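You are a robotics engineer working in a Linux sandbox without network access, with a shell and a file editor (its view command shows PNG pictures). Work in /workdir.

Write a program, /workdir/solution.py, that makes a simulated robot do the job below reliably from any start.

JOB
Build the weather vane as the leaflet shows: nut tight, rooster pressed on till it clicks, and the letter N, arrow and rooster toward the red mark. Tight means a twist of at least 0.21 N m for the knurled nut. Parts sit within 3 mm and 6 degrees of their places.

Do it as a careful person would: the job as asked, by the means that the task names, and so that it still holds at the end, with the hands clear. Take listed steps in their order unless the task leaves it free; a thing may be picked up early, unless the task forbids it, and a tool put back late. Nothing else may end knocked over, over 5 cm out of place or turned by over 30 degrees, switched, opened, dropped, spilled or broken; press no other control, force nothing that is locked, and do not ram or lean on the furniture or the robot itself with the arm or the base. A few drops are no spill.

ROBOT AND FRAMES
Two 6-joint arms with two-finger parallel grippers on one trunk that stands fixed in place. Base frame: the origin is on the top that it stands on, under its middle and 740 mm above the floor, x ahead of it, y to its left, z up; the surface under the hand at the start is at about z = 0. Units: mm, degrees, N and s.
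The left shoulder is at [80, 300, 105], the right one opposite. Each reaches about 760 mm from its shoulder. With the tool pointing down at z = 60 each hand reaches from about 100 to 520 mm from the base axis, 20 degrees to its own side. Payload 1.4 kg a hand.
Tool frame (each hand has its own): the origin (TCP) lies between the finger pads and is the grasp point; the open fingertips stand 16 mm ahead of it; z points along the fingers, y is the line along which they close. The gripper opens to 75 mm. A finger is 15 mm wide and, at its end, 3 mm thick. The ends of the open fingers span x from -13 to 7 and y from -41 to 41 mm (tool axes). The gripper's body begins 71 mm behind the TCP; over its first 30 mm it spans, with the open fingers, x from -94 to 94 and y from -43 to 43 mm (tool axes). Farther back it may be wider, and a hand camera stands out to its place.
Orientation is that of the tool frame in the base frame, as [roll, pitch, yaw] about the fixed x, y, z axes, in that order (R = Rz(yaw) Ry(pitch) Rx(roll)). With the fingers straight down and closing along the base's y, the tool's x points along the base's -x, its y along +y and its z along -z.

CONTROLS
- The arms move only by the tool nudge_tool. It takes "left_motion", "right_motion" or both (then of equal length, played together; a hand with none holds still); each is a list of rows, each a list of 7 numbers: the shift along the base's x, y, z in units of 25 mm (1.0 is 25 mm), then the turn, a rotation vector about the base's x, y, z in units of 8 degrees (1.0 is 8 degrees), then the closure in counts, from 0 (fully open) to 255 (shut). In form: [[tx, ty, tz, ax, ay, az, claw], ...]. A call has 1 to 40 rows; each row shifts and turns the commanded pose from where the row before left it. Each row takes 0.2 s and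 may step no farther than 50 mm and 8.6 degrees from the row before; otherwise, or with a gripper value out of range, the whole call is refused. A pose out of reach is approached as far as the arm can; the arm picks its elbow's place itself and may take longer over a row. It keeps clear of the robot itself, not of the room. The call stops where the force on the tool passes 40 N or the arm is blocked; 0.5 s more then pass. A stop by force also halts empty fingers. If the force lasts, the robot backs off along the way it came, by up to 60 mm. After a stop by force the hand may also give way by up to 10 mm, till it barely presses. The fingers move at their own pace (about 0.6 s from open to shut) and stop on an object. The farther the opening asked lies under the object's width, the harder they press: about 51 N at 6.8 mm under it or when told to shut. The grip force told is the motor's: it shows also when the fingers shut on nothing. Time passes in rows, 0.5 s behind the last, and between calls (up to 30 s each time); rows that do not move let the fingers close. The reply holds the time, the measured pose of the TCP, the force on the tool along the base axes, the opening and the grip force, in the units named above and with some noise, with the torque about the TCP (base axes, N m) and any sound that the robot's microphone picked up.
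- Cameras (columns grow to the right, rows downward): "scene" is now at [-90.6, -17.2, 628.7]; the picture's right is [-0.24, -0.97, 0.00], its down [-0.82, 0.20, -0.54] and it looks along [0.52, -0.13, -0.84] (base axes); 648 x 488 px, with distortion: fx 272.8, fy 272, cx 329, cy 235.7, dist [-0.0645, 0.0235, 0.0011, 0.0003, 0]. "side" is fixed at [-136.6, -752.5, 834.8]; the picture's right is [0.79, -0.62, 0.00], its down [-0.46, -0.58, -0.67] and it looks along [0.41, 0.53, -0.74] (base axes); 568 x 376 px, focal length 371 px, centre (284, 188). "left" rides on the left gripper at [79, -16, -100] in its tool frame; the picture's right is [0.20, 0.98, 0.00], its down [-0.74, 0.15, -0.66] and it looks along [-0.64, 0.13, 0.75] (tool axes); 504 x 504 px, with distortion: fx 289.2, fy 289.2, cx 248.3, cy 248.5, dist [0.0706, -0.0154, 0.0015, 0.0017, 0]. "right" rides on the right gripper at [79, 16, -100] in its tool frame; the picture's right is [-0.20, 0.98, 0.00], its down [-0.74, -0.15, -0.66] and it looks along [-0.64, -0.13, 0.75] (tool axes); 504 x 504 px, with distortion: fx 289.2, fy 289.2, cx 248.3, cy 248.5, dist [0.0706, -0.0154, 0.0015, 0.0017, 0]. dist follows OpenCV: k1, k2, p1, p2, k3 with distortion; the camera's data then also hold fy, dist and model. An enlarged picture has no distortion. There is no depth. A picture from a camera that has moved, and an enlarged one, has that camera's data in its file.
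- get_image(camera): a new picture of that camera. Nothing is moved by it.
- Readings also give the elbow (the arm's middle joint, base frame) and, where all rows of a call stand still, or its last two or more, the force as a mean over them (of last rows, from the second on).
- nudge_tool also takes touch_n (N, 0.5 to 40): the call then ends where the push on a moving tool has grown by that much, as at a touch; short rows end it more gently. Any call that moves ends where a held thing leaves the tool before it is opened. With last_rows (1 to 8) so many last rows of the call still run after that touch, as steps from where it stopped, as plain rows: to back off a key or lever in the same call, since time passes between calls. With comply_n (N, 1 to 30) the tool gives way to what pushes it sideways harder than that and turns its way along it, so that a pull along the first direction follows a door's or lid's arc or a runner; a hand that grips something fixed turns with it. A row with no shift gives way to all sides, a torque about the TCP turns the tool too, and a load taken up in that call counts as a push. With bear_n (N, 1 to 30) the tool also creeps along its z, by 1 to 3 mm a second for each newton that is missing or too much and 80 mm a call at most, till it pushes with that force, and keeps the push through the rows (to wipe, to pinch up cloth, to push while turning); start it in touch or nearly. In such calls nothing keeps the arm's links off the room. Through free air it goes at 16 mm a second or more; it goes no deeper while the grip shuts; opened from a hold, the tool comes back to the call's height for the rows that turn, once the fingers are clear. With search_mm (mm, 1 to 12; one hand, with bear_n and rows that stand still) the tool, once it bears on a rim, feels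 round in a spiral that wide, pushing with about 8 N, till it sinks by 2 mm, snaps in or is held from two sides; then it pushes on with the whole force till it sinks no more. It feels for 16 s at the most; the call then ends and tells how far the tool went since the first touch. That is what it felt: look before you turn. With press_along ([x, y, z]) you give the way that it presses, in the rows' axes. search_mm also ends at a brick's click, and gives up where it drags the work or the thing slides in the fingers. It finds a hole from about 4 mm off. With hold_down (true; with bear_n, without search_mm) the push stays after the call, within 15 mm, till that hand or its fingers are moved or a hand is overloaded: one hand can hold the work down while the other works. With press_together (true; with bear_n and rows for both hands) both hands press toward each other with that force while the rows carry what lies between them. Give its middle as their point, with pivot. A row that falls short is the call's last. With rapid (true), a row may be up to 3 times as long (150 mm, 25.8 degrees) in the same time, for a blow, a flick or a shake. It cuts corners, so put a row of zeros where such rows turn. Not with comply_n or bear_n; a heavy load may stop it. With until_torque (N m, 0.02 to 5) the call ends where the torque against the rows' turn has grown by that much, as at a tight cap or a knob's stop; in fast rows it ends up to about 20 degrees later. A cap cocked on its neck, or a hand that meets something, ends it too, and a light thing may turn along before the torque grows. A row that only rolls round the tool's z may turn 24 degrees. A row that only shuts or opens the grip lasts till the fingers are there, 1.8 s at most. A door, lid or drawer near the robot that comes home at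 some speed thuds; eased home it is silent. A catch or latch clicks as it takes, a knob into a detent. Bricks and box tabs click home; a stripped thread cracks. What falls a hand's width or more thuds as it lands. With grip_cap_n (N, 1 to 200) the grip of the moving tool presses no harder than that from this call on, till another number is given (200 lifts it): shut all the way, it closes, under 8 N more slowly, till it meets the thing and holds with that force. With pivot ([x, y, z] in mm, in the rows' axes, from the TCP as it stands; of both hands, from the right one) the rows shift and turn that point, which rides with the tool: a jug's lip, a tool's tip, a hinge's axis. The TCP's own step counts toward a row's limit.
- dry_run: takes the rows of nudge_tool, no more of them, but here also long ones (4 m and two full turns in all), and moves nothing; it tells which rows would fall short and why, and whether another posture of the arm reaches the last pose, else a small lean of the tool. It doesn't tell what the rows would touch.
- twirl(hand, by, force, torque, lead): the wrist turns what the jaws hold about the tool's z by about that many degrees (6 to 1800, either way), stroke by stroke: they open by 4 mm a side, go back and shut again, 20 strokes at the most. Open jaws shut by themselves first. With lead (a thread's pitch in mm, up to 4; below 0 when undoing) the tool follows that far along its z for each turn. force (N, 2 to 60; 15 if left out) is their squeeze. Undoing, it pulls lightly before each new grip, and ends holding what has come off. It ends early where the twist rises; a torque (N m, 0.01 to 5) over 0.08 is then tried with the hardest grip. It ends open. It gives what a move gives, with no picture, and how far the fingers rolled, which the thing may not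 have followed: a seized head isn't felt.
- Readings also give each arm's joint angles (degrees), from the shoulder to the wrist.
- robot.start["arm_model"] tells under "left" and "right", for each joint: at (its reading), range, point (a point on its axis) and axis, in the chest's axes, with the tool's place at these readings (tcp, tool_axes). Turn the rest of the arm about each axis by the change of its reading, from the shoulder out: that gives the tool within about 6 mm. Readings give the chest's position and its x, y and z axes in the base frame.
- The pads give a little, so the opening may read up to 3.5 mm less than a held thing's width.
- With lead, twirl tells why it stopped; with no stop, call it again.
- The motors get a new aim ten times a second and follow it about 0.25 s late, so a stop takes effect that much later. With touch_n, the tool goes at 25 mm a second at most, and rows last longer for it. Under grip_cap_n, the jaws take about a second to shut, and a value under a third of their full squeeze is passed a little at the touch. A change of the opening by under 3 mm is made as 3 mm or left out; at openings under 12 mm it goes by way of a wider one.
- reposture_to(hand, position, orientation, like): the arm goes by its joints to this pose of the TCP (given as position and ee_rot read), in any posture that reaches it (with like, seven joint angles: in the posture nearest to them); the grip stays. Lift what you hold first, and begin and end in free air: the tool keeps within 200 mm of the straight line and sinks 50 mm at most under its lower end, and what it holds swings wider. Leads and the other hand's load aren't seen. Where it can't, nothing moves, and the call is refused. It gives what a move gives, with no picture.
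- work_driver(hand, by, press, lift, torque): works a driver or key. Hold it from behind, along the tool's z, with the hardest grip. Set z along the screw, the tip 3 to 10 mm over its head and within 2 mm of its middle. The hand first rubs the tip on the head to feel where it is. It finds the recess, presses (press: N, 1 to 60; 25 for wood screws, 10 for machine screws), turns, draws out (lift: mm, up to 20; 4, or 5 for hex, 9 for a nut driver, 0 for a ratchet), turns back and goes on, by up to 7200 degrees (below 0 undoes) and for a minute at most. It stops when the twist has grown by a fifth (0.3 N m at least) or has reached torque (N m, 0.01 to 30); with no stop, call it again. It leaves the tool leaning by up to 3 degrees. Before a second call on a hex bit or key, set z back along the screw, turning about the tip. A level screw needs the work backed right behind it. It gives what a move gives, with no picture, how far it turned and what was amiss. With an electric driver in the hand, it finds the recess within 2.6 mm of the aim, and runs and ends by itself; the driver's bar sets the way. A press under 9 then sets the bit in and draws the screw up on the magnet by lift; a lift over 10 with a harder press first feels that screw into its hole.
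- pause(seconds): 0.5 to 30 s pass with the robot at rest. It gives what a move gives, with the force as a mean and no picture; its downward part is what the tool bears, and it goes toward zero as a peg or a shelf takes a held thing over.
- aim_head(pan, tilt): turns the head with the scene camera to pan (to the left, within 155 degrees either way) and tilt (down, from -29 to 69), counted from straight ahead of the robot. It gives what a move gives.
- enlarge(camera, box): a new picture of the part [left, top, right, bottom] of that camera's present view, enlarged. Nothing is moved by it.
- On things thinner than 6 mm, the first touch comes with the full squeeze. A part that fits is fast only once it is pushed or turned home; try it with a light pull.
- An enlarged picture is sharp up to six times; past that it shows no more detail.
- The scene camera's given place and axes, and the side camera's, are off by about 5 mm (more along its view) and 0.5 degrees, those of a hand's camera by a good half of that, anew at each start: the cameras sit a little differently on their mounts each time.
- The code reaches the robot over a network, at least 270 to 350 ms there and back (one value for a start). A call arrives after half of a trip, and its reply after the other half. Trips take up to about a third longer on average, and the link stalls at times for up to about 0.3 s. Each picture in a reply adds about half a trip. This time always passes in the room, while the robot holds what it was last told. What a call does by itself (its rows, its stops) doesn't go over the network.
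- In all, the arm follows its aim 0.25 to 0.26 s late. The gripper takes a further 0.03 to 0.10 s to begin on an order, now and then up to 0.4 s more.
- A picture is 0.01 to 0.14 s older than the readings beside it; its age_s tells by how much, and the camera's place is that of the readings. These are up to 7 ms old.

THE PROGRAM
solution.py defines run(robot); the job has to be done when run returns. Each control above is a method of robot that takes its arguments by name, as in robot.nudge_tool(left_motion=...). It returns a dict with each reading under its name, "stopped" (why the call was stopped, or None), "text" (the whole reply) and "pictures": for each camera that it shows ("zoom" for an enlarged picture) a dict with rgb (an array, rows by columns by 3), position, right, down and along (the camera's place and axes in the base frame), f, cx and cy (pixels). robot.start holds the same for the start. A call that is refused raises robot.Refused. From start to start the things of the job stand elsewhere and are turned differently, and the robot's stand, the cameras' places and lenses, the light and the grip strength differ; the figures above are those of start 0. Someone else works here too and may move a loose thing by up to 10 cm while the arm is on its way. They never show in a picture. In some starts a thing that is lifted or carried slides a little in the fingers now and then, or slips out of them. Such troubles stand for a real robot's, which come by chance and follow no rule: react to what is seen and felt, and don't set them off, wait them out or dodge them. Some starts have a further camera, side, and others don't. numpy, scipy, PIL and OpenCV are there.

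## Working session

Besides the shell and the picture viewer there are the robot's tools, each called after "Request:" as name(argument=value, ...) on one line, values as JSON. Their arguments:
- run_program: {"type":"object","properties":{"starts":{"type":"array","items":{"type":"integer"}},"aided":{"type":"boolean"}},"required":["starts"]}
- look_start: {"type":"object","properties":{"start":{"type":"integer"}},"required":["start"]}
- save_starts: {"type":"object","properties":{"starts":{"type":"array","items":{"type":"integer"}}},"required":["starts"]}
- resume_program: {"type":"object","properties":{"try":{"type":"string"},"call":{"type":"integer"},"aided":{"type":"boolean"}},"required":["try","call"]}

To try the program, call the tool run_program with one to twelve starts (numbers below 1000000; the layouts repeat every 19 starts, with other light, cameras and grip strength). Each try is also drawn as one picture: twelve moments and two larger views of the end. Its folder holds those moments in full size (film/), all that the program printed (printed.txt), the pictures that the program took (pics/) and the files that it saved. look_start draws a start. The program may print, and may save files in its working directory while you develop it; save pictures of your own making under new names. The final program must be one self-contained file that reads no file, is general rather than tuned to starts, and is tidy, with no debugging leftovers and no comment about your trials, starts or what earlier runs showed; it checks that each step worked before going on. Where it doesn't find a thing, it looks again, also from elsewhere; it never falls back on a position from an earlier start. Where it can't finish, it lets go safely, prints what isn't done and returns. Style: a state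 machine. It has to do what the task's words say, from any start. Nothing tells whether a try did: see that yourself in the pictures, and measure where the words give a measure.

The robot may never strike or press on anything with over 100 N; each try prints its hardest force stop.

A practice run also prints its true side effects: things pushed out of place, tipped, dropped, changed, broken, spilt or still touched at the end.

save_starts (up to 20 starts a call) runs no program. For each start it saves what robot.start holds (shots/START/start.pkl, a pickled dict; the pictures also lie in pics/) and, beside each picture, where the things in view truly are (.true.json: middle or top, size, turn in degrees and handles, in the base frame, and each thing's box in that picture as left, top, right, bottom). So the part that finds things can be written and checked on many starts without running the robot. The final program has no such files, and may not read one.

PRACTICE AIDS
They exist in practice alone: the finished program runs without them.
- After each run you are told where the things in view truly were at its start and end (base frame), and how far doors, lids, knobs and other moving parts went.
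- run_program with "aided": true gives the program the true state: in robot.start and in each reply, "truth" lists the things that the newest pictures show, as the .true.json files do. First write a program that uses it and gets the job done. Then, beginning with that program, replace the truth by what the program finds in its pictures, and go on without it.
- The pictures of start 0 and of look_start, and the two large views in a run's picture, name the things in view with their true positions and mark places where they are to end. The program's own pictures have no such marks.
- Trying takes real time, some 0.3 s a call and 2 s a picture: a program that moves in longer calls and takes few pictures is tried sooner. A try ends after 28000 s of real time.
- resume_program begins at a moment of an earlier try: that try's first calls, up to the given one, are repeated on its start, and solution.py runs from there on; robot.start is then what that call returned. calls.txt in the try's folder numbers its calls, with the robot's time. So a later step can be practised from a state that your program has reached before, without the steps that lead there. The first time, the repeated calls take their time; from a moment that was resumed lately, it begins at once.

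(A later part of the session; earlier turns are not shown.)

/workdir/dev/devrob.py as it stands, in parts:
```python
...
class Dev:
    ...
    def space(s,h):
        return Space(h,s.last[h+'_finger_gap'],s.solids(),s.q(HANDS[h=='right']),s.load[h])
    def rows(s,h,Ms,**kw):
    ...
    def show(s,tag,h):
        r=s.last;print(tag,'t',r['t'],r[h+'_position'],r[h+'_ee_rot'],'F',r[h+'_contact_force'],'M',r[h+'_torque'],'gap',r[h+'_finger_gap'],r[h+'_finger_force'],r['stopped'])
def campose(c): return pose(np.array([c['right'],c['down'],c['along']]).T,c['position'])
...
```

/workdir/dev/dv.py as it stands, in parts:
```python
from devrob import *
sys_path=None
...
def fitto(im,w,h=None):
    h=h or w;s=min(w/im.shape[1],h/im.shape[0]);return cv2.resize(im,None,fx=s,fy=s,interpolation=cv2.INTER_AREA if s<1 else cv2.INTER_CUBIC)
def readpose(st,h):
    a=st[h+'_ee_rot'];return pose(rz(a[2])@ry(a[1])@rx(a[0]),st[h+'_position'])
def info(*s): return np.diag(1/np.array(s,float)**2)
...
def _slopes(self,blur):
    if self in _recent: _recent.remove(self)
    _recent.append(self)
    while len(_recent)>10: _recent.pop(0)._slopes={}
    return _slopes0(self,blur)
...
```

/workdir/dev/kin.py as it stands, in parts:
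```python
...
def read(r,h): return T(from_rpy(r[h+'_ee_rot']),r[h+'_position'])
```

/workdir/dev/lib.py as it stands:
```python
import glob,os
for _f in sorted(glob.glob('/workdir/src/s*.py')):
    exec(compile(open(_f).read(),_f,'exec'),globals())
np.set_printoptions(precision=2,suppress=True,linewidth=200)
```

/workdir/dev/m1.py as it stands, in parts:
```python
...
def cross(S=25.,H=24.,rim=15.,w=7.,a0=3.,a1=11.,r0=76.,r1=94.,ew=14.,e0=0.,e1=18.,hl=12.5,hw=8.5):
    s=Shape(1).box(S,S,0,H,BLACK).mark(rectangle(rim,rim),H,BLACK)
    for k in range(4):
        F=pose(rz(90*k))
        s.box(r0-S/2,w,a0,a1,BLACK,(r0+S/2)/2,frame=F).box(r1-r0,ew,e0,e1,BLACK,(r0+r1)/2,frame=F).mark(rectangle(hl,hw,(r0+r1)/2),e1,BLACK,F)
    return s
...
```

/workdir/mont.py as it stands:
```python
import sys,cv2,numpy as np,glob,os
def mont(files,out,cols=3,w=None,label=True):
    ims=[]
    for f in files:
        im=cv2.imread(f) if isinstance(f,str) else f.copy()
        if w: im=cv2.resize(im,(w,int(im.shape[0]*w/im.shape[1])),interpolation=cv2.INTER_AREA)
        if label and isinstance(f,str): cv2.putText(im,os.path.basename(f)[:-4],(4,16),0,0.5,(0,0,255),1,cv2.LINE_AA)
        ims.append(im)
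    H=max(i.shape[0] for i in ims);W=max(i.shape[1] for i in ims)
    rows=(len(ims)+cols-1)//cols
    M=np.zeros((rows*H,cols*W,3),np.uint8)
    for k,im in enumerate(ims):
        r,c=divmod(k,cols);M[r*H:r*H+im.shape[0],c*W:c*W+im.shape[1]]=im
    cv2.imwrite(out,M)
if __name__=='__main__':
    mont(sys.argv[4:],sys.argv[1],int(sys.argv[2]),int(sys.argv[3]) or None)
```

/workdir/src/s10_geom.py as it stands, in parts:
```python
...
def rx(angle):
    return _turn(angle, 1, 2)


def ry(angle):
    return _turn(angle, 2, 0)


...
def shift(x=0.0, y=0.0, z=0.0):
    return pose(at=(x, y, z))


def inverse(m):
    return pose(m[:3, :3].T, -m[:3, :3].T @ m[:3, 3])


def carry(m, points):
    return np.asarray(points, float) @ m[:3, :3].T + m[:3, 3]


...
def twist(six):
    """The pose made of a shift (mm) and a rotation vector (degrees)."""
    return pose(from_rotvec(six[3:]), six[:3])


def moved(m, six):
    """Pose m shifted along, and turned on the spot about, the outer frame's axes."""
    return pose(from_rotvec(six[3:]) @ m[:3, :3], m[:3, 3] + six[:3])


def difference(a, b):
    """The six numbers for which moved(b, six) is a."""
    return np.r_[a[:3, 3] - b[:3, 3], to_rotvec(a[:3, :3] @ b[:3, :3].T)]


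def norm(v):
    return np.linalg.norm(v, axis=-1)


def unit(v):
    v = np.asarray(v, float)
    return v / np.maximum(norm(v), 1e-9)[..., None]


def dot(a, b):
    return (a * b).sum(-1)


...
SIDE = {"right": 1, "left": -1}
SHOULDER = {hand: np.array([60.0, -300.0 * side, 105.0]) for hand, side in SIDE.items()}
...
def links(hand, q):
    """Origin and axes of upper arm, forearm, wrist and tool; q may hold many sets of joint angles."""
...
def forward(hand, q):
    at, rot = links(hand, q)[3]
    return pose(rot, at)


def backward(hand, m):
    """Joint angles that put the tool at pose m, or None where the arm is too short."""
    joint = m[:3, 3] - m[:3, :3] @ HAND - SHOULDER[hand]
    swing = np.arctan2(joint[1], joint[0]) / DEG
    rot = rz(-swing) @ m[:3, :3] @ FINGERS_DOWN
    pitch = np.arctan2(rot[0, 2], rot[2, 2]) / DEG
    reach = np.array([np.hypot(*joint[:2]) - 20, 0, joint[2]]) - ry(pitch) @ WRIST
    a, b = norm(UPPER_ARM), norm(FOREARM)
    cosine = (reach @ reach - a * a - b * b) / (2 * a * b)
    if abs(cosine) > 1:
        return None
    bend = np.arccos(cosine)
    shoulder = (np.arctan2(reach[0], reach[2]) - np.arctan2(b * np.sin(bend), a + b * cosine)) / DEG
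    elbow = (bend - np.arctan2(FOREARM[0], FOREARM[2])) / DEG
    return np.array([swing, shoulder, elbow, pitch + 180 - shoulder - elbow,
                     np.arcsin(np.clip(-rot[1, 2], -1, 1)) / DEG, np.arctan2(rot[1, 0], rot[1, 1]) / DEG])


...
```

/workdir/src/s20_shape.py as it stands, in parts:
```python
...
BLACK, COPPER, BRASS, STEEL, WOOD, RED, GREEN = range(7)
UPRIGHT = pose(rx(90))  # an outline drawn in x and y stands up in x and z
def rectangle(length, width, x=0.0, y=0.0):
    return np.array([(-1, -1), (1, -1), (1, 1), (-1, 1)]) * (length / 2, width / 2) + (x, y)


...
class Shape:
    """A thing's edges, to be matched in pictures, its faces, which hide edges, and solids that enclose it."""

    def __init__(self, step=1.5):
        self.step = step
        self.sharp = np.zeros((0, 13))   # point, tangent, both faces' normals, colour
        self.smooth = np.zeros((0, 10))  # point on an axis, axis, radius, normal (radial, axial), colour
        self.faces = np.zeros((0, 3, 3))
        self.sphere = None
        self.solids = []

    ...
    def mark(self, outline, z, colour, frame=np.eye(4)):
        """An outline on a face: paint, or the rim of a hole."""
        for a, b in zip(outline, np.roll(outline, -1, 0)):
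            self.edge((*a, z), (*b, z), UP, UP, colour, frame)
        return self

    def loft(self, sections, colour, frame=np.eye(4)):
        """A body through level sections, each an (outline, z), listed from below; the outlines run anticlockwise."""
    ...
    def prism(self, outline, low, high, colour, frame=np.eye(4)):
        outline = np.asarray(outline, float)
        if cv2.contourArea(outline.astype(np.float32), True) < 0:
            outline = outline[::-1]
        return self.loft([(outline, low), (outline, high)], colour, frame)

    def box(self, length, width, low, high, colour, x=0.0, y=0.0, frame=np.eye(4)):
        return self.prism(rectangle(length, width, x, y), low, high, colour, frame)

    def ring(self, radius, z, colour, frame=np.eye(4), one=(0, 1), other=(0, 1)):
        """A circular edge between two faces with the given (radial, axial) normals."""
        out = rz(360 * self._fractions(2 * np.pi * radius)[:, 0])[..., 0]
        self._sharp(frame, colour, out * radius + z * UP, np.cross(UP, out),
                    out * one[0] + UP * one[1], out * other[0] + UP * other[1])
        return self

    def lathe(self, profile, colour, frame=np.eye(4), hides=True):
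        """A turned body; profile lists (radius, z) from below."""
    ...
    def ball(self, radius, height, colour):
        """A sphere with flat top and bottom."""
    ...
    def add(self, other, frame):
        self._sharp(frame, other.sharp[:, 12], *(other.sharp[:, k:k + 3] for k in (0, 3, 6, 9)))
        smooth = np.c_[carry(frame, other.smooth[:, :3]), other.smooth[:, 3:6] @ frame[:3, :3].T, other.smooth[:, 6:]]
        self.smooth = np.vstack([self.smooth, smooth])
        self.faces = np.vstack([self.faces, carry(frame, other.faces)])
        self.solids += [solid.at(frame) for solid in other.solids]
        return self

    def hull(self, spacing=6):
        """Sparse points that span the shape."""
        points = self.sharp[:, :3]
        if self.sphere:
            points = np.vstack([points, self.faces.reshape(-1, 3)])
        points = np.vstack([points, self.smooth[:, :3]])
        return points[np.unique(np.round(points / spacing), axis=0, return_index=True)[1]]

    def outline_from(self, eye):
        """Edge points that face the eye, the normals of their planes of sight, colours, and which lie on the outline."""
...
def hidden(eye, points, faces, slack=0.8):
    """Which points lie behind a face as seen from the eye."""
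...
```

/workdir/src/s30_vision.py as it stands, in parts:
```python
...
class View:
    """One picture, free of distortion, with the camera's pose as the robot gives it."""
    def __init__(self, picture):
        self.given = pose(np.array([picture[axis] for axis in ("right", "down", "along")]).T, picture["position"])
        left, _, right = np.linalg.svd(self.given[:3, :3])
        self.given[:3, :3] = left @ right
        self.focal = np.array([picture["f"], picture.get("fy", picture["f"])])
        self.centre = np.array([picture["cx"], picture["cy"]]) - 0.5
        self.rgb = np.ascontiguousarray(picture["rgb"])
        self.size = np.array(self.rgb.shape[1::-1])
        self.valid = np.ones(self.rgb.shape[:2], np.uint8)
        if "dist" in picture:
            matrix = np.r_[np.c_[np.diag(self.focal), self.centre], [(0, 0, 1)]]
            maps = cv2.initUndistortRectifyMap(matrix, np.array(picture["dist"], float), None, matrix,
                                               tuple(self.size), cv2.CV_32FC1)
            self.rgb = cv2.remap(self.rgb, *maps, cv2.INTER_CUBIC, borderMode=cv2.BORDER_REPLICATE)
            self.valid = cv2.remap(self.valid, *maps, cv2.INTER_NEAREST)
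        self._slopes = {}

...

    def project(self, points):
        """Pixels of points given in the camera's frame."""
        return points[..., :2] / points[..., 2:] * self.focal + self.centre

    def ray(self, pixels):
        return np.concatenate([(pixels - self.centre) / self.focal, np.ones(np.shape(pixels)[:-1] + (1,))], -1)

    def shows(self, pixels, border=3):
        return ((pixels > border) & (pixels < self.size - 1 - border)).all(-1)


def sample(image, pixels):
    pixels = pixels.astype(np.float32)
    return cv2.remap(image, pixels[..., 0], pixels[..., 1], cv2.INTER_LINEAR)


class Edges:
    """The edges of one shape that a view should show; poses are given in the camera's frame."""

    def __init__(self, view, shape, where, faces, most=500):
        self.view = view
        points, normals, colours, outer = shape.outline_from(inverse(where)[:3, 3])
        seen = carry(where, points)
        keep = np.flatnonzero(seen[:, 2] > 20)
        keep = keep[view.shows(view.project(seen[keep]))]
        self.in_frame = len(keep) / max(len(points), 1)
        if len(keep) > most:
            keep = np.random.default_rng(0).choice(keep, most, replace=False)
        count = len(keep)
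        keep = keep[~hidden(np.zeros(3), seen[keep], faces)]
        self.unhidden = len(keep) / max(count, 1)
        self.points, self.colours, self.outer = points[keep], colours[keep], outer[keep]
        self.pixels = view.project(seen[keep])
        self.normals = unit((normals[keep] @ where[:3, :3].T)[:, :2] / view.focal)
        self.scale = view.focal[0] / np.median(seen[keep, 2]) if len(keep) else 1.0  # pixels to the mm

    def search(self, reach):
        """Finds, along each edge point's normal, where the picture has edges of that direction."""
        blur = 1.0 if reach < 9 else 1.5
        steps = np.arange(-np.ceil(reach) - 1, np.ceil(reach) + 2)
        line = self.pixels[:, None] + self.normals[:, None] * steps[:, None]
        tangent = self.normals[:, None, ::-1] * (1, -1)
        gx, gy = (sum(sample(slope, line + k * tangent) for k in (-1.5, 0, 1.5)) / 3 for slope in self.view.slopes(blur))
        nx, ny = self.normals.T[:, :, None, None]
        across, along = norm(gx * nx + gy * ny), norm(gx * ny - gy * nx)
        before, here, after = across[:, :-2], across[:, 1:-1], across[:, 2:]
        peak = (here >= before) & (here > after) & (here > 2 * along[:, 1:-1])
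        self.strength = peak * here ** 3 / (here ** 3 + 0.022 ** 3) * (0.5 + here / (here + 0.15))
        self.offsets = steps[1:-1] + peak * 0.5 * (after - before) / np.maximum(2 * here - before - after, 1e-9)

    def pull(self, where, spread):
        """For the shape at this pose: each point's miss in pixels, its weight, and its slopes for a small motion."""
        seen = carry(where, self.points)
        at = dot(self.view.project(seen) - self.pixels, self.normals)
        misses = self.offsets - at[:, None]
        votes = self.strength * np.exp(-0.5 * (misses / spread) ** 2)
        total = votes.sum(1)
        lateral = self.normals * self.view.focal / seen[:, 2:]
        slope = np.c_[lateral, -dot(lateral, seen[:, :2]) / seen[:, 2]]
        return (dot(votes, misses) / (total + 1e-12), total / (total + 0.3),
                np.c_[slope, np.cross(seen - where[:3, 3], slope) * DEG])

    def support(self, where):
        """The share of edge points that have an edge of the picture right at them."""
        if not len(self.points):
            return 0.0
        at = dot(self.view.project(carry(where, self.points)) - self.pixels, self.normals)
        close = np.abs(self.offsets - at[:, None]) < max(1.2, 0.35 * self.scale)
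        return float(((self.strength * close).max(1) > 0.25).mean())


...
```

```bash
cd /workdir && cat > src/s25_parts.py <<'E'
# ---------------------------------------------------------------- the kit, the room and the hand

def outline(text):
    return np.array(text.split(), float).reshape(-1, 2)


LETTER_OUTLINES = {
    "S": outline("""-14.5 13.7 -14.5 10.3 -7 4.7 8.4 4.5 15.2 11.8 11.8 22.7 -5.8 29.1 -7 32.9 -3.1 36.5 4.1 36.5 10.5 32.4
        13.6 33.6 14.2 36.9 6.6 42.4 -6 42.5 -13.6 35.4 -10.3 24.1 6.7 18.2 8.4 13.7 4.8 10 -4.1 10.1 -11.1 15.1"""),
    "N": outline("-15 5.7 -12 4.3 -9 5.7 -9 30.3 9.6 5.5 12 4.3 15 5.7 15 40.9 12 42.3 9 40.9 9 16.3 -9.6 41.1 -12 42.3 -15 40.9"),
    "W": outline("""-11.8 4.7 -6.2 4.7 0 21.7 6.2 4.7 11.8 4.7 20.2 40.6 17.5 42.6 14.2 41.9 8.4 17.4 2.8 32.4 -2.8 32.4
        -8.4 17.4 -14.2 41.9 -17.5 42.6 -20.2 40.6"""),
    "E": outline("""-13.2 7.6 -11.7 6.1 13.4 6.1 14.8 9.1 13.4 12.1 -7.2 12.1 -7.2 21.6 9.2 21.6 10.5 24.6 9.2 27.6 -7.2 27.6
        -7.2 37.1 13.4 37.1 14.8 40.1 13.4 43.1 -11.7 43.1 -13.2 41.6""")}
ROOSTER_OUTLINE = outline("""-5.5 23.2 10.1 23 25.2 32.9 31.3 47.7 30.6 50.7 33.3 68.8 33.6 79.2 42.6 80.8 33 86 29.5 90.2
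    21.1 89.2 10.3 56.5 -10 54.2 -19.9 77.9 -33.9 94.2 -49.4 91.6 -59.4 78 -57.4 74.2 -53.3 73.6 -44.9 84.3 -37.8 85.6
    -33.5 80.1 -35.6 77.7 -40.4 80.5 -42.9 80.5 -55.1 68.8 -58.6 54.9 -55.5 52 -51.1 52.7 -46.8 66.2 -41.8 71 -36.2 67.3
    -36.2 64.3 -39.7 65.3 -41.9 64.3 -50.3 52.7 -50.4 39.6 -46.6 37.9 -42.7 39.6 -42.6 50.1 -38.7 55.5 -33.5 54.1
    -23.6 40.9 -19.9 32.4""")
ROOSTER_COMB = outline("18.9 86.7 15.6 96.5 22 91.6 23.6 100.1 27.9 90.8 33.7 97.5 32.7 86.3")
ROOSTER_LEG = outline("-5.5 23.2 -7 15.8 -5.1 4.5 -1.2 4.5 -3 16.1 -1.4 23.2")
RED_MARK = outline("41 20.2 41 -20.2 81.8 0")
SLOTS = {"mast": shift(80, 45, 43), "rooster": shift(-50, 45, 26), "S": shift(-90, -45, 26), "N": shift(-30, -45, 26),
         "W": shift(30, -45, 26), "E": shift(90, -45, 26)}


def square(side):
    return rectangle(side, side)


def tenon(shape, length, width, depth, colour):
    return shape.loft([(rectangle(length - 2, width - 2), -depth), (rectangle(length, width), 1.5 - depth),
                       (rectangle(length, width), 0)], colour)


def base_shape():
    shape = Shape(2).box(169.4, 129.5, 0, 14, WOOD).box(69.6, 69.6, 14, 19, BLACK).box(25.6, 25.6, 19, 55, BLACK)
    for x, y in square(2):
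        shape.lathe([(4.2, 14), (4.2, 15.4)], STEEL, shift(72.5 * x, 52.3 * y), False)
        shape.lathe([(4.5, 19), (4.5, 20.2)], STEEL, shift(26.2 * x, 26.2 * y), False)
    return shape.mark(square(13), 55, BLACK).mark(RED_MARK, 14, RED)


def holder_shape():
    shape = Shape(3).box(249.4, 149.6, 0, 10, WOOD)
    for name, slot in SLOTS.items():
        length, width = {"mast": (31, 31), "rooster": (34, 24)}.get(name, (30.5, 23.5))
        shape.box(length, width, 10, slot[2, 3] - 1, WOOD, *slot[:2, 3])
    return shape


def mast_shape():
    shape = tenon(Shape(1.5), 12, 12, 32, STEEL).lathe([(14, 0), (14, 5.8)], STEEL)
    shape.loft([(square(12), 5.8), (square(12), 126), (square(9), 129)], STEEL)
    return shape.lathe([(4.1, 129), (4.1, 147)], STEEL).lathe([(3.2, 147), (3.2, 173.5), (1.5, 176)], STEEL)


def cross_shape():
    shape = Shape(1.5).box(24.8, 24.8, 0, 24, BLACK).mark(square(13.3), 24, BLACK)
    for turn in (pose(rz(angle)) for angle in range(0, 360, 90)):
        shape.box(64, 7.7, 0.3, 7.6, BLACK, 44.4, frame=turn).box(17.6, 13.6, 0, 18, BLACK, 85.2, frame=turn)
        shape.mark(rectangle(12.2, 7.8, 85.2), 18, BLACK, turn)
    return shape


def letter_shape(name):
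    shape = tenon(Shape(1), 10, 6, 13, BRASS).box(29.8, 6.6, 0, 4.9, BRASS)
    return shape.prism(LETTER_OUTLINES[name], -2.95, 2.95, BRASS, UPRIGHT)


def arrow_shape():
    shape = Shape(1.5).lathe([(10.85, 0), (10.85, 31.8)], BLACK).box(21.8, 13.6, 31.8, 46, BLACK)
    shape.mark(rectangle(16.5, 8.3), 46, BLACK).box(81, 6.2, 21.1, 27.5, BLACK, 51.4).box(54, 6.2, 21.1, 27.5, BLACK, -37.9)
    shape.prism(outline("92 7.8 135.5 24.3 92 40.8"), -2, 2, BLACK, UPRIGHT)
    tail = outline("-64.8 27.5 -77.8 43 -122 43 -106 24.3 -122 5.6 -77.8 5.6 -64.8 21.1")
    return shape.prism(tail, -2, 2, BLACK, UPRIGHT)


def rooster_shape():
    shape = tenon(Shape(1.5), 14, 6, 12, COPPER).box(25.8, 7.8, 0, 4.6, COPPER)
    shape.prism(ROOSTER_OUTLINE, -3, 3, COPPER, UPRIGHT).prism(ROOSTER_COMB, -2.5, 2.5, RED, UPRIGHT)
    for x in (0, 10):
        shape.prism(ROOSTER_LEG + (x, 0), -2.4, 2.4, COPPER, UPRIGHT)
    return shape


def finger_shape(gap):
    """The blades of both fingers, in the tool frame."""
    shape = Shape(1.5)
    for side in (1, -1):
        sections = []
        for z, near, far, back, thick in ((-46, 10.9, -47.5, 4, 26), (-20.2, 8.1, -31.7, 10, 5.7), (15, 4.7, -6.4, 5.9, 2.5)):
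            corners = np.array([(far, 0), (near, 0), (back, thick), (far + 1, thick)]) + (0, gap / 2)
            sections.append(((corners * (1, side))[::side], z))
        shape.loft(sections, BLACK)
    shape.sharp = shape.sharp[shape.sharp[:, 2] > -35]
    return shape


def hand_faces(hand, gap):
    """A slightly generous hull of the hand and its camera, which hides things from other cameras."""
    shape = Shape(100).box(108, 92, -105, -66, BLACK, -42).box(72, 72, -215, -105, BLACK, -44)
    shape.box(34, 34, -118, -84, BLACK, 79, 16 * SIDE[hand]).box(80, 22, -140, -112, BLACK, 28, 8 * SIDE[hand])
    for side in (1, -1):
        shape.loft([(rectangle(108, 28, -42, side * (gap / 2 + 13)), -66), (rectangle(62, 27, -19, side * (gap / 2 + 13)), -45),
                    (rectangle(43, 7, -12, side * (gap / 2 + 3)), -19), (rectangle(15, 4, -1, side * (gap / 2 + 1.6)), 16)], BLACK)
    return shape.faces


ARM_FACES = (Shape(100).box(95, 95, -60, 310, BLACK).faces, Shape(100).box(95, 85, -45, 280, BLACK, -48).faces,
             Shape(100).box(125, 75, -110, 20, BLACK, 30).faces)
SHAPES = {
    "base": base_shape(), "holder": holder_shape(), "mast": mast_shape(), "cross": cross_shape(),
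    "sleeve": Shape(1).lathe([(14, 0), (14, 25)], BLACK).ring(9.3, 25, BLACK),
    "large ball": Shape(1).ball(28, 50.2, COPPER).ring(9.25, 50.2, COPPER),
    "small ball": Shape(1).ball(20, 31.8, COPPER).ring(9.15, 31.8, COPPER),
    "nut": Shape(1).lathe([(15.35, 0), (15.35, 14)], BRASS).ring(4.2, 14, BRASS),
    "arrow": arrow_shape(), "rooster": rooster_shape(), **{name: letter_shape(name) for name in LETTER_OUTLINES},
    "can": Shape(6).lathe([(76, 0), (76, 150), (50, 200)], GREEN),
    "leaflet": Shape(6).box(420, 330, -4, 0, WOOD, 0, 165, pose(rx(54))),
    "stand": Shape(2).box(70, 60, 0, 10, WOOD).lathe([(3, 10), (3, 32)], STEEL)}


E
python3 - <<'E'
s=open('/workdir/src/s30_vision.py').read()
a=s.index("class Edges:")
s=s[:a]+'''class Edges:
    """The edges of one shape that a view should show; poses and faces are given in the camera's frame."""

    def __init__(self, view, shape, where, faces, most=500):
        self.view = view
        points, normals, colours, outer = shape.outline_from(inverse(where)[:3, 3])
        seen = carry(where, points)
        keep = np.flatnonzero(seen[:, 2] > 20)
        keep = keep[view.shows(view.project(seen[keep]))]
        if len(keep) > 2 * most:
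            keep = np.random.default_rng(0).choice(keep, 2 * most, replace=False)
        keep = keep[~hidden(np.zeros(3), seen[keep], carry(where, shape.faces))][:most if len(keep) == 2 * most else None]
        count = len(keep)
        keep = keep[~hidden(np.zeros(3), seen[keep], faces)]
        self.unhidden = len(keep) / max(count, 1)
        self.points, self.colours, self.outer = points[keep], colours[keep], outer[keep]
        self.pixels = view.project(seen[keep])
        self.normals = unit((normals[keep] @ where[:3, :3].T)[:, :2] / view.focal)
        self.scale = view.focal[0] / np.median(seen[keep, 2]) if len(keep) else 1.0  # pixels to the mm
        self.dark = self.outer & (self.colours == BLACK)

    def search(self, reach):
        """Finds, along each edge point's normal, where the picture has edges of that direction."""
        blur = 1.0 if reach < 9 else 1.5
        steps = np.arange(-np.ceil(reach) - 1, np.ceil(reach) + 2)
        line = self.pixels[:, None] + self.normals[:, None] * steps[:, None]
        tangent = self.normals[:, None, ::-1] * (1, -1)
        gx, gy = (sum(sample(slope, line + k * tangent) for k in (-1.5, 0, 1.5)) / 3 for slope in self.view.slopes(blur))
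        nx, ny = self.normals.T[:, :, None, None]
        rise = gx * nx + gy * ny
        across, along = norm(rise), norm(gx * ny - gy * nx)
        before, here, after = across[:, :-2], across[:, 1:-1], across[:, 2:]
        peak = (here >= before) & (here > after) & (here > 2 * along[:, 1:-1])
        self.strength = peak * here ** 3 / (here ** 3 + 0.022 ** 3) * (0.5 + here / (here + 0.15))
        self.strength[self.dark[:, None] & (rise[:, 1:-1].sum(-1) < 0)] *= 0.3
        self.offsets = steps[1:-1] + peak * 0.5 * (after - before) / np.maximum(2 * here - before - after, 1e-9)

    def pull(self, where, spread):
        """For the shape at this pose: each point's miss in pixels, its weight, and its slopes for a small motion."""
        seen = carry(where, self.points)
        at = dot(self.view.project(seen) - self.pixels, self.normals)
        misses = self.offsets - at[:, None]
        votes = self.strength * np.exp(-0.5 * (misses / spread) ** 2)
        total = votes.sum(1)
        lateral = self.normals * self.view.focal / seen[:, 2:]
        slope = np.c_[lateral, -dot(lateral, seen[:, :2]) / seen[:, 2]]
        return (dot(votes, misses) / (total + 1e-12), total / (total + 0.3),
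                np.c_[slope, np.cross(seen - where[:3, 3], slope) * DEG])

    def support(self, where):
        """The share of edge points that have an edge of the picture right at them; inner edges count for less."""
        at = dot(self.view.project(carry(where, self.points)) - self.pixels, self.normals)
        close = np.abs(self.offsets - at[:, None]) < max(1.2, 0.4 * self.scale)
        return float(np.average((self.strength * close).max(1) > 0.25, weights=np.where(self.outer, 1, 0.3)))


def best_shift(view, edges, reach):
    """The shift in pixels, up to reach, that lays the edges best on those of the picture, and its score."""
    if len(edges.pixels) < 10:
        return np.zeros(2), 0.0
    stride = int(np.clip(reach / 15, 1, 4))
    span = int(reach / stride) + 1
    bins = np.round(np.arctan2(edges.normals[:, 1], edges.normals[:, 0]) / DEG / 15).astype(int) % 12
    score = np.zeros((2 * span + 1, 2 * span + 1), np.float32)
    for k in np.unique(bins):
        response = np.pad(view.responses(stride)[k], span + 1)
        for x, y in np.round(edges.pixels[bins == k] / stride).astype(int) + 1:
            score += response[y:y + 2 * span + 1, x:x + 2 * span + 1]
    off = np.linspace(-1, 1, 2 * span + 1) ** 2
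    score *= 1 - 0.1 * (off[:, None] + off)
    y, x = np.unravel_index(score.argmax(), score.shape)
    return (np.array([x, y]) - span) * float(stride), float(score.max()) / (len(edges.pixels) + 10)


class Match:
    """A shape laid on a picture's edges, given its expected pose in the camera's frame and that pose's covariance.

    The result is the pose, the share of edges found, and what the picture tells (information and pull) about it.
    """

    def __init__(self, view, shape, expected, covariance, faces, worth=25):
        self.view, self.shape, self.expected, self.covariance, self.faces = view, shape, expected, covariance, faces
        self.worth, self.prior = worth, np.linalg.inv(covariance)
        self.pose, self.found, self.count, self.unhidden = expected, 0.0, 0, 0.0
        edges = Edges(view, shape, expected, faces)
        self.unhidden = edges.unhidden
        if len(edges.points) < 10:
            return
        results = [self.refine(*start) for start in self.starts(edges)]
        _, self.pose, self.found, self.count, self.information, self.pull = max(results, key=lambda result: result[0])

    def starts(self, edges):
        """Poses to begin from, each with the search distance that it needs."""
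        arms = carry(self.expected, edges.points) - self.expected[:3, 3]
        middle = arms.mean(0)
        sight = unit(middle + self.expected[:3, 3])
        across = np.linalg.svd(sight[None])[2][1:]
        motion = np.c_[across, np.cross(middle, across) * DEG]
        spread = motion @ self.covariance @ motion.T
        gain = self.covariance @ motion.T @ np.linalg.inv(spread + 0.1 * np.eye(2))
        rest = self.covariance - gain @ motion @ self.covariance
        depth = np.sqrt(sight @ rest[:3, :3] @ sight)
        size = np.percentile(norm(arms - middle), 90)
        values, axes = np.linalg.eigh(rest[3:, 3:])
        sway = 0 if self.shape.round and abs(axes[:, 2] @ self.expected[:3, 2]) > 0.9 else np.sqrt(values[2]) * DEG * size
        reach = 3 * np.sqrt(np.linalg.eigvalsh(spread)[1])
        zoom = depth * size / norm(self.expected[:3, 3])
        if max(reach, 3 * sway) < 2.5:
            return [(self.expected, 2.5)]
        count = int(min(2.5 * sway / max(2, size / 25), 12))
        trials = []
        for share in np.linspace(-2.5, 2.5, 2 * count + 1) if count else [0]:
            guess = moved(self.expected, rest[:, 3:] @ axes[:, 2] / np.sqrt(values[2]) * share)
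            pixels, score = best_shift(self.view, Edges(self.view, self.shape, guess, self.faces, 200),
                                       min(max(reach, 2) * edges.scale, 200))
            pixel = self.view.project(middle + self.expected[:3, 3])
            step = (self.view.ray(pixel + pixels) - self.view.ray(pixel)) * (middle + self.expected[:3, 3])[2]
            trials.append((score * (1 - 0.01 * share ** 2), moved(guess, gain @ across @ step)))
        trials.sort(key=lambda trial: -trial[0])
        return [(where, float(np.clip(2 + 2 * zoom + min(sway, 1.5), 2.5, 8))) for _, where in trials[:2]]

    def refine(self, where, reach):
        found, total, drive = 0.0, np.zeros((6, 6)), np.zeros(6)
        for reach in (reach, (reach + 1) / 2, 1.2):
            edges = Edges(self.view, self.shape, where, self.faces)
            if len(edges.points) < 10:
                return -1.0, where, 0.0, 0, total, drive
            pixels = float(np.clip(reach * edges.scale, 3, 40))
            edges.search(pixels)
            for share in (0.6, 0.45, 0.45, 0.3, 0.3, 0.2, 0.2):
                miss, weight, slope = edges.pull(where, max(pixels * share, 0.8))
                weight = weight * min(1, self.worth / (weight.sum() + 1e-9)) / np.hypot(0.4, 0.12 * edges.scale) ** 2
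                total, drive = slope.T @ (slope * weight[:, None]), slope.T @ (weight * miss)
                step = np.linalg.solve(total + self.prior, drive + self.prior @ difference(self.expected, where))
                where, drive = moved(where, step), drive - total @ step
            found = edges.support(where)
        off = difference(where, self.expected)
        return found - 0.003 * off @ self.prior @ off, where, found, len(edges.points), total, drive


'''
s=s.replace('''    def project(self, points):''','''    def responses(self, stride):
        """For twelve directions, how much each pixel (of every stride) looks like an edge across that direction."""
        if ("responses", stride) not in self._slopes:
            gx, gy = (slope[::stride, ::stride] for slope in self.slopes(1.0 if stride == 1 else 0.75 * stride))
            xx, xy, yy = dot(gx, gx), dot(gx, gy), dot(gy, gy)
            maps = []
            for c, s in rz(np.arange(12) * 15)[:, :2, 0].astype(np.float32):
                across = np.maximum(c * c * xx + 2 * c * s * xy + s * s * yy, 0)
                response = np.maximum(np.sqrt(across) - 1.5 * np.sqrt(np.maximum(xx + yy - across, 0)), 0)
                maps.append(response / (response + 0.06))
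            self._slopes["responses", stride] = maps
        return self._slopes["responses", stride]

    def project(self, points):''')
s=s.replace('''        return ((pixels > border) & (pixels < self.size - 1 - border)).all(-1)''','''        inside = ((pixels > border) & (pixels < self.size - 1 - border)).all(-1)
        x, y = np.moveaxis(np.where(inside[..., None], pixels, 0).astype(int), -1, 0)
        return inside & (self.valid[y, x] > 0)''')
s=s.replace("self.valid = cv2.remap(self.valid, *maps, cv2.INTER_NEAREST)","self.valid = cv2.erode(cv2.remap(self.valid, *maps, cv2.INTER_NEAREST), np.ones((7, 7), np.uint8))")
open('/workdir/src/s30_vision.py','w').write(s)
s=open('/workdir/src/s20_shape.py').read()
s=s.replace("    def __init__(self, step=1.5):\n        self.step = step\n","    def __init__(self, step=1.5, round=False):\n        self.step, self.round = step, round\n")
open('/workdir/src/s20_shape.py','w').write(s)
s=open('/workdir/src/s25_parts.py').read()
s=s.replace('": Shape(1).lathe','": Shape(1, True).lathe').replace('": Shape(1).ball','": Shape(1, True).ball').replace('Shape(6).lathe','Shape(6, True).lathe')
open('/workdir/src/s25_parts.py','w').write(s)
E
cat > src/s35_belief.py <<'E'
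# ---------------------------------------------------------------- what is believed about the robot and the things

class Belief:
    """Jointly Gaussian knowledge of named groups of six numbers (mm and degrees)."""

    def __init__(self):
        self.mean, self.covariance, self.places, self.used = np.zeros(0), np.zeros((0, 0)), {}, set()

    def __getitem__(self, name):
        self.used.add(name)
        return self.mean[self.places[name]]

    def fade(self, name, share, spread):
        """Keeps only a share of what is known about a group; the rest is drawn anew with this spread."""
        if name not in self.places:
            self.places[name] = slice(len(self.mean), len(self.mean) + 6)
            self.mean, self.covariance = np.pad(self.mean, (0, 6)), np.pad(self.covariance, (0, 6))
        place = self.places[name]
        self.mean[place] *= share
        self.covariance[place] *= share
        self.covariance[:, place] *= share
        self.loosen(name, np.multiply(spread, np.sqrt(1 - share ** 2)))

    def loosen(self, name, spread):
        self.covariance[self.places[name], self.places[name]] += np.diag(np.square(spread, dtype=float))

    def slopes(self, function):
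        """The pose that the function gives, and how it changes with each number."""
        self.used = set()
        value, slopes = function(), np.zeros((6, len(self.mean)))
        for k in [k for name in self.used for k in range(len(self.mean))[self.places[name]]]:
            self.mean[k] += 1e-3
            other = function()
            self.mean[k] -= 1e-3
            spin = other[:3, :3] @ value[:3, :3].T
            slopes[:, k] = np.r_[other[:3, 3] - value[:3, 3], spin[[2, 0, 1], [1, 2, 0]] / DEG] * 1e3
        return value, slopes

    def expect(self, function):
        value, slopes = self.slopes(function)
        return value, slopes @ self.covariance @ slopes.T

    def redefine(self, name, slopes):
        """The group now stands for the deviation of another quantity, which has these slopes."""
        change = np.eye(len(self.mean))
        change[self.places[name]] = slopes
        self.covariance = change @ self.covariance @ change.T
        self.mean[self.places[name]] = 0

    def learn(self, function, seen, information, pull=np.zeros(6), noise=np.zeros((6, 6))):
        """Takes in that the function's pose was seen at this pose, with this information and remaining pull."""
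        before = self.mean.copy()
        for _ in range(4):
            value, slopes = self.slopes(function)
            off = difference(value, seen) + slopes @ (before - self.mean)
            link = self.covariance @ slopes.T
            gain = link @ np.linalg.inv(np.eye(6) + information @ (slopes @ link + noise))
            step = before + gain @ (pull - information @ off) - self.mean
            self.mean += step
            if np.abs(step).max() < 0.7:
                break
        self.covariance -= gain @ information @ link.T
        self.covariance = (self.covariance + self.covariance.T) / 2


ON_TABLE = np.array([8, 8, 0.2, 0.15, 0.15, 4])


class Thing:
    """A thing whose pose is believed relative to its parent: the table (None), another thing or an arm."""

    def __init__(self, belief, name):
        self.belief, self.name, self.shape = belief, name, SHAPES[name]
        self.parent = self.anchor = None

    def put(self, parent, anchor, spread):
        self.parent, self.anchor = parent, anchor
        self.belief.fade(self.name, 0, spread)

    def relative(self):
        return self.anchor @ twist(self.belief[self.name])

    def pose(self):
        return self.parent.pose() @ self.relative() if self.parent else self.relative()

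    def pass_to(self, parent):
        """Changes the parent and keeps what is known."""
        def relative():
            return inverse(parent.pose()) @ self.pose() if parent else self.pose()

        anchor = relative()
        self.belief.redefine(self.name, self.belief.slopes(lambda: inverse(anchor) @ relative())[1])
        self.parent, self.anchor = parent, anchor

    def solids(self):
        where = self.pose()
        return [solid.at(where) for solid in self.shape.solids]


class Arm:
    """An arm's readings, and the errors that lie between them and where its tool and camera truly are."""
    DRIFT = (1.2, 1.2, 1.2, 0.25, 0.25, 0.25)

    def __init__(self, belief, hand, reply):
        self.belief, self.hand, self.claw = belief, hand, 0
        self.update(reply)
        self.mount = inverse(self.read) @ View(reply["pictures"][hand]).given
        self.looked = self.joints
        for name, spread in (("joints", (1.5, 1.5, 1.5, 2, 2.5, 2.5)), ("foot", (2, 2, 2, 0.5, 0.5, 0.5)),
                             ("flange", (2.5, 2.5, 4, 0.3, 0.3, 0.3)), ("mount", (2.7, 2.7, 2.7, 0.6, 0.6, 0.6)),
                             ("drift", self.DRIFT)):
            belief.fade((hand, name), 0, spread)

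    def update(self, reply):
        roll, pitch, yaw = reply[self.hand + "_ee_rot"]
        self.set_read(pose(rz(yaw) @ ry(pitch) @ rx(roll), reply[self.hand + "_position"]))
        self.gap = reply[self.hand + "_finger_gap"]
        self.force = np.array(reply.get(self.hand + "_mean force") or reply[self.hand + "_contact_force"], float)
        self.torque = np.array(reply[self.hand + "_torque"], float)

    def set_read(self, read):
        self.read, self.joints = read, backward(self.hand, read, stretch=True)

    def memory(self, joints):
        """How much of the error found at the last look still holds at these joint angles."""
        return np.exp(-(norm(joints - self.looked) / 45) ** 2)

    def refresh(self):
        """Before a look: the error that no model explains has changed with the posture."""
        if norm(self.joints - self.looked) > 0.3:
            self.belief.fade((self.hand, "drift"), 0.98 * self.memory(self.joints), self.DRIFT)
            self.looked = self.joints

    def _ends(self, joints):
        foot = shift(*SHOULDER[self.hand])
        return (foot @ twist(self.belief[self.hand, "foot"]) @ inverse(foot),
                twist(self.belief[self.hand, "flange"] + self.belief[self.hand, "drift"] * self.memory(joints)))

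    def pose(self):
        foot, flange = self._ends(self.joints)
        return foot @ forward(self.hand, self.joints + self.belief[self.hand, "joints"]) @ flange

    def eye(self):
        """The camera's pose in the tool frame."""
        return self.mount @ twist(self.belief[self.hand, "mount"])

    def joints_for(self, where):
        """The joint readings at which the tool truly has this pose."""
        joints = self.looked
        for _ in range(2):
            foot, flange = self._ends(joints)
            joints = backward(self.hand, inverse(foot) @ where @ inverse(flange), stretch=True) - self.belief[self.hand, "joints"]
        return joints

    def true_joints(self):
        return backward(self.hand, self.pose(), stretch=True)

    def faces(self):
        frames = [pose(rot, at) for at, rot in links(self.hand, self.true_joints())]
        return np.vstack([carry(frame, faces) for frame, faces in zip(frames, (*ARM_FACES, hand_faces(self.hand, self.gap)))])


E
python3 - <<'E'
s=open('/workdir/src/s10_geom.py').read()
s=s.replace('''def backward(hand, m):
    """Joint angles that put the tool at pose m, or None where the arm is too short."""''','''def backward(hand, m, stretch=False):
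    """Joint angles that put the tool at pose m; where the arm is too short, None or (with stretch) the nearest."""''')
s=s.replace('''    if abs(cosine) > 1:
        return None
    bend = np.arccos(cosine)''','''    if abs(cosine) > 1 and not stretch:
        return None
    cosine = np.clip(cosine, -1, 1)
    bend = np.arccos(cosine)''')
open('/workdir/src/s10_geom.py','w').write(s)
E
python3 -c "
import sys;sys.path.insert(0,'dev')
import time;t=time.time()
from lib import *
print(time.time()-t,{k:(len(v.sharp),len(v.faces),len(v.solids),len(v.hull())) for k,v in SHAPES.items()})
t=time.time();hand_faces('left',20);print(time.time()-t);t=time.time();finger_shape(20);print(time.time()-t)
t=time.time()
for i in range(1000): forward('left',np.ones(6))
print(time.time()-t)"
```

```text
0.6381645202636719 {'base': (1398, 36, 3, 442), 'holder': (1132, 84, 7, 524), 'mast': (744, 280, 5, 178), 'cross': (1716, 108, 9, 344), 'sleeve': (234, 72, 1, 45), 'large ball': (214, 168, 1, 86), 'small ball': (209, 168, 1, 86), 'nut': (218, 72, 1, 39), 'arrow': (1118, 140, 6, 213), 'rooster': (1253, 268, 6, 230), 'S': (826, 116, 3, 64), 'N': (796, 84, 3, 56), 'W': (846, 88, 3, 68), 'E': (814, 96, 3, 62), 'can': (132, 96, 1, 139), 'leaflet': (504, 12, 1, 318), 'stand': (298, 84, 2, 96)}
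0.009310483932495117
0.005524635314941406
0.06414937973022461
```

```bash
cd /workdir/dev && cat >> devrob.py <<'E'
TN={'vane mast':'mast','spacer sleeve':'sleeve','large copper ball':'large ball','compass cross':'cross','north letter':'N','east letter':'E','south letter':'S','west letter':'W','small copper ball':'small ball','vane arrow':'arrow','knurled nut':'nut','copper rooster':'rooster','arrow stand':'stand','letter holder':'holder','weather vane leaflet':'leaflet','porch watering can':'can'}
def truth0(s):
    import glob
    T={}
    for f in glob.glob(f'/workdir/shots/{s%19}/pics/*.true.json'):
        d=json.load(open(f))
        for t in d['things']:
            if t['name'] in TN: T[TN[t['name']]]=t
    return T
E
sed -i 's/^from devrob import \*/from devrob import *\nfrom oldfit import fit,edges_of,best_shift_old/' dv.py
cat > c1.py <<'E'
from dv import *
rows=[]
for s in (0,1,3,7,9,11,17,18):
    st=pickle.load(open(f'../shots/{s}/start.pkl','rb'));v=View(st['pictures']['scene'])
    im=cv2.GaussianBlur(v.rgb.astype(np.float32),(0,0),.6);L=np.log(im+8)
    C=inverse(v.given);P=np.array([(x,y,0) for x in range(100,550,10) for y in range(-500,300,10)]);u=v.project(carry(C,P));u=u[v.shows(u)]
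    ref=np.median(L[u[:,1].astype(int),u[:,0].astype(int)],0);print(s,np.exp(ref)-8)
    D=L-ref
    lum=D.mean(-1);a=D[...,0]-D[...,1];b=D[...,1]-D[...,2]
    T=truth0(s)
    for n in ('nut','large ball','small ball','sleeve','cross','holder','can','leaflet'):
        if n in T:
            u=v.project(carry(C,np.array(T[n]['centre'])*[1,1,0.5 if n=='holder' else 1]));x,y=np.round(u).astype(int)
            if v.shows(u): print('   %s %.2f %.2f %.2f'%(n[:5],*[np.median(m[y-2:y+3,x-2:x+3]) for m in (lum,a,b)]),end='')
    print()
    rows.append(np.hstack([v.rgb[...,::-1],np.clip(np.dstack([128+lum*90,128+b*200,128+a*200]),0,255).astype(np.uint8)])[40:400])
mont([fitto(r,1000,400) for r in rows],'../v/a.png',2)
E
python3 c1.py
```

```text
0 [183.19 158.78 127.36]
   nut -0.11 0.14 0.53   large -0.20 0.34 0.27   small -0.32 0.34 0.26   sleev -1.43 -0.02 -0.10   cross -1.32 -0.06 -0.13   holde -0.10 0.11 0.22   can -0.64 -0.57 0.34   leafl 0.14 -0.05 -0.10
1 [248.33 216.39 168.71]
   nut -0.08 -0.11 0.53   large -0.24 0.21 0.05   small -0.82 0.46 0.39   sleev -0.95 -0.01 -0.07   cross -1.05 -0.06 -0.17   holde -0.32 0.15 0.22   can -0.71 -0.43 0.27   leafl 0.17 -0.13 -0.17
3 [201.59 179.43 150.66]
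   nut 0.27 -0.05 -0.12   large -0.35 0.40 0.33   small -0.34 0.37 0.29   sleev -1.68 -0.03 -0.13   cross -1.42 -0.05 -0.14   holde -0.12 0.12 0.22   can -0.74 -0.45 0.29   leafl 0.22 -0.05 -0.09
7 [191.34 183.76 160.18]
   nut -0.11 0.15 0.54   large -1.15 0.53 0.41   small -1.15 0.53 0.47   sleev -1.85 -0.05 -0.09   cross -1.48 -0.04 -0.18   holde -0.26 0.14 0.21   leafl 0.09 -0.02 -0.07
9 [150.69 139.18 120.31]
   nut 0.18 -0.03 -0.11   large -0.39 0.42 0.36   small -0.41 0.44 0.36   sleev -1.15 -0.04 -0.12   cross -1.13 -0.05 -0.14   holde -0.26 0.15 0.22   can -0.76 -0.49 0.31   leafl 0.14 -0.04 -0.09
11 [144.04 135.73 109.89]
   nut 0.40 -0.06 -0.16   large -0.32 0.40 0.27   small -1.09 0.63 0.26   sleev -0.93 -0.04 -0.07   cross -1.36 -0.08 -0.17   holde -0.16 0.14 0.21   can -0.72 -0.48 0.27   leafl -0.69 -0.07 -0.16
17 [197.24 183.6  151.25]
   nut -0.13 0.13 0.52   large -0.60 0.46 0.38   small -0.05 0.00 -0.05   sleev -1.51 -0.04 -0.11   cross -0.98 -0.06 -0.13   holde -0.17 0.14 0.22   can -0.83 -0.43 0.28   leafl -1.15 -0.02 -0.04
18 [194.78 172.26 137.71]
   nut -0.36 0.14 0.54   large -0.43 0.39 0.27   small -1.53 0.70 0.50   sleev -0.93 -0.02 -0.00   cross -1.19 -0.02 -0.08   holde -0.32 0.14 0.25   can -0.50 -0.54 0.31   leafl -1.27 -0.02 -0.10
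```

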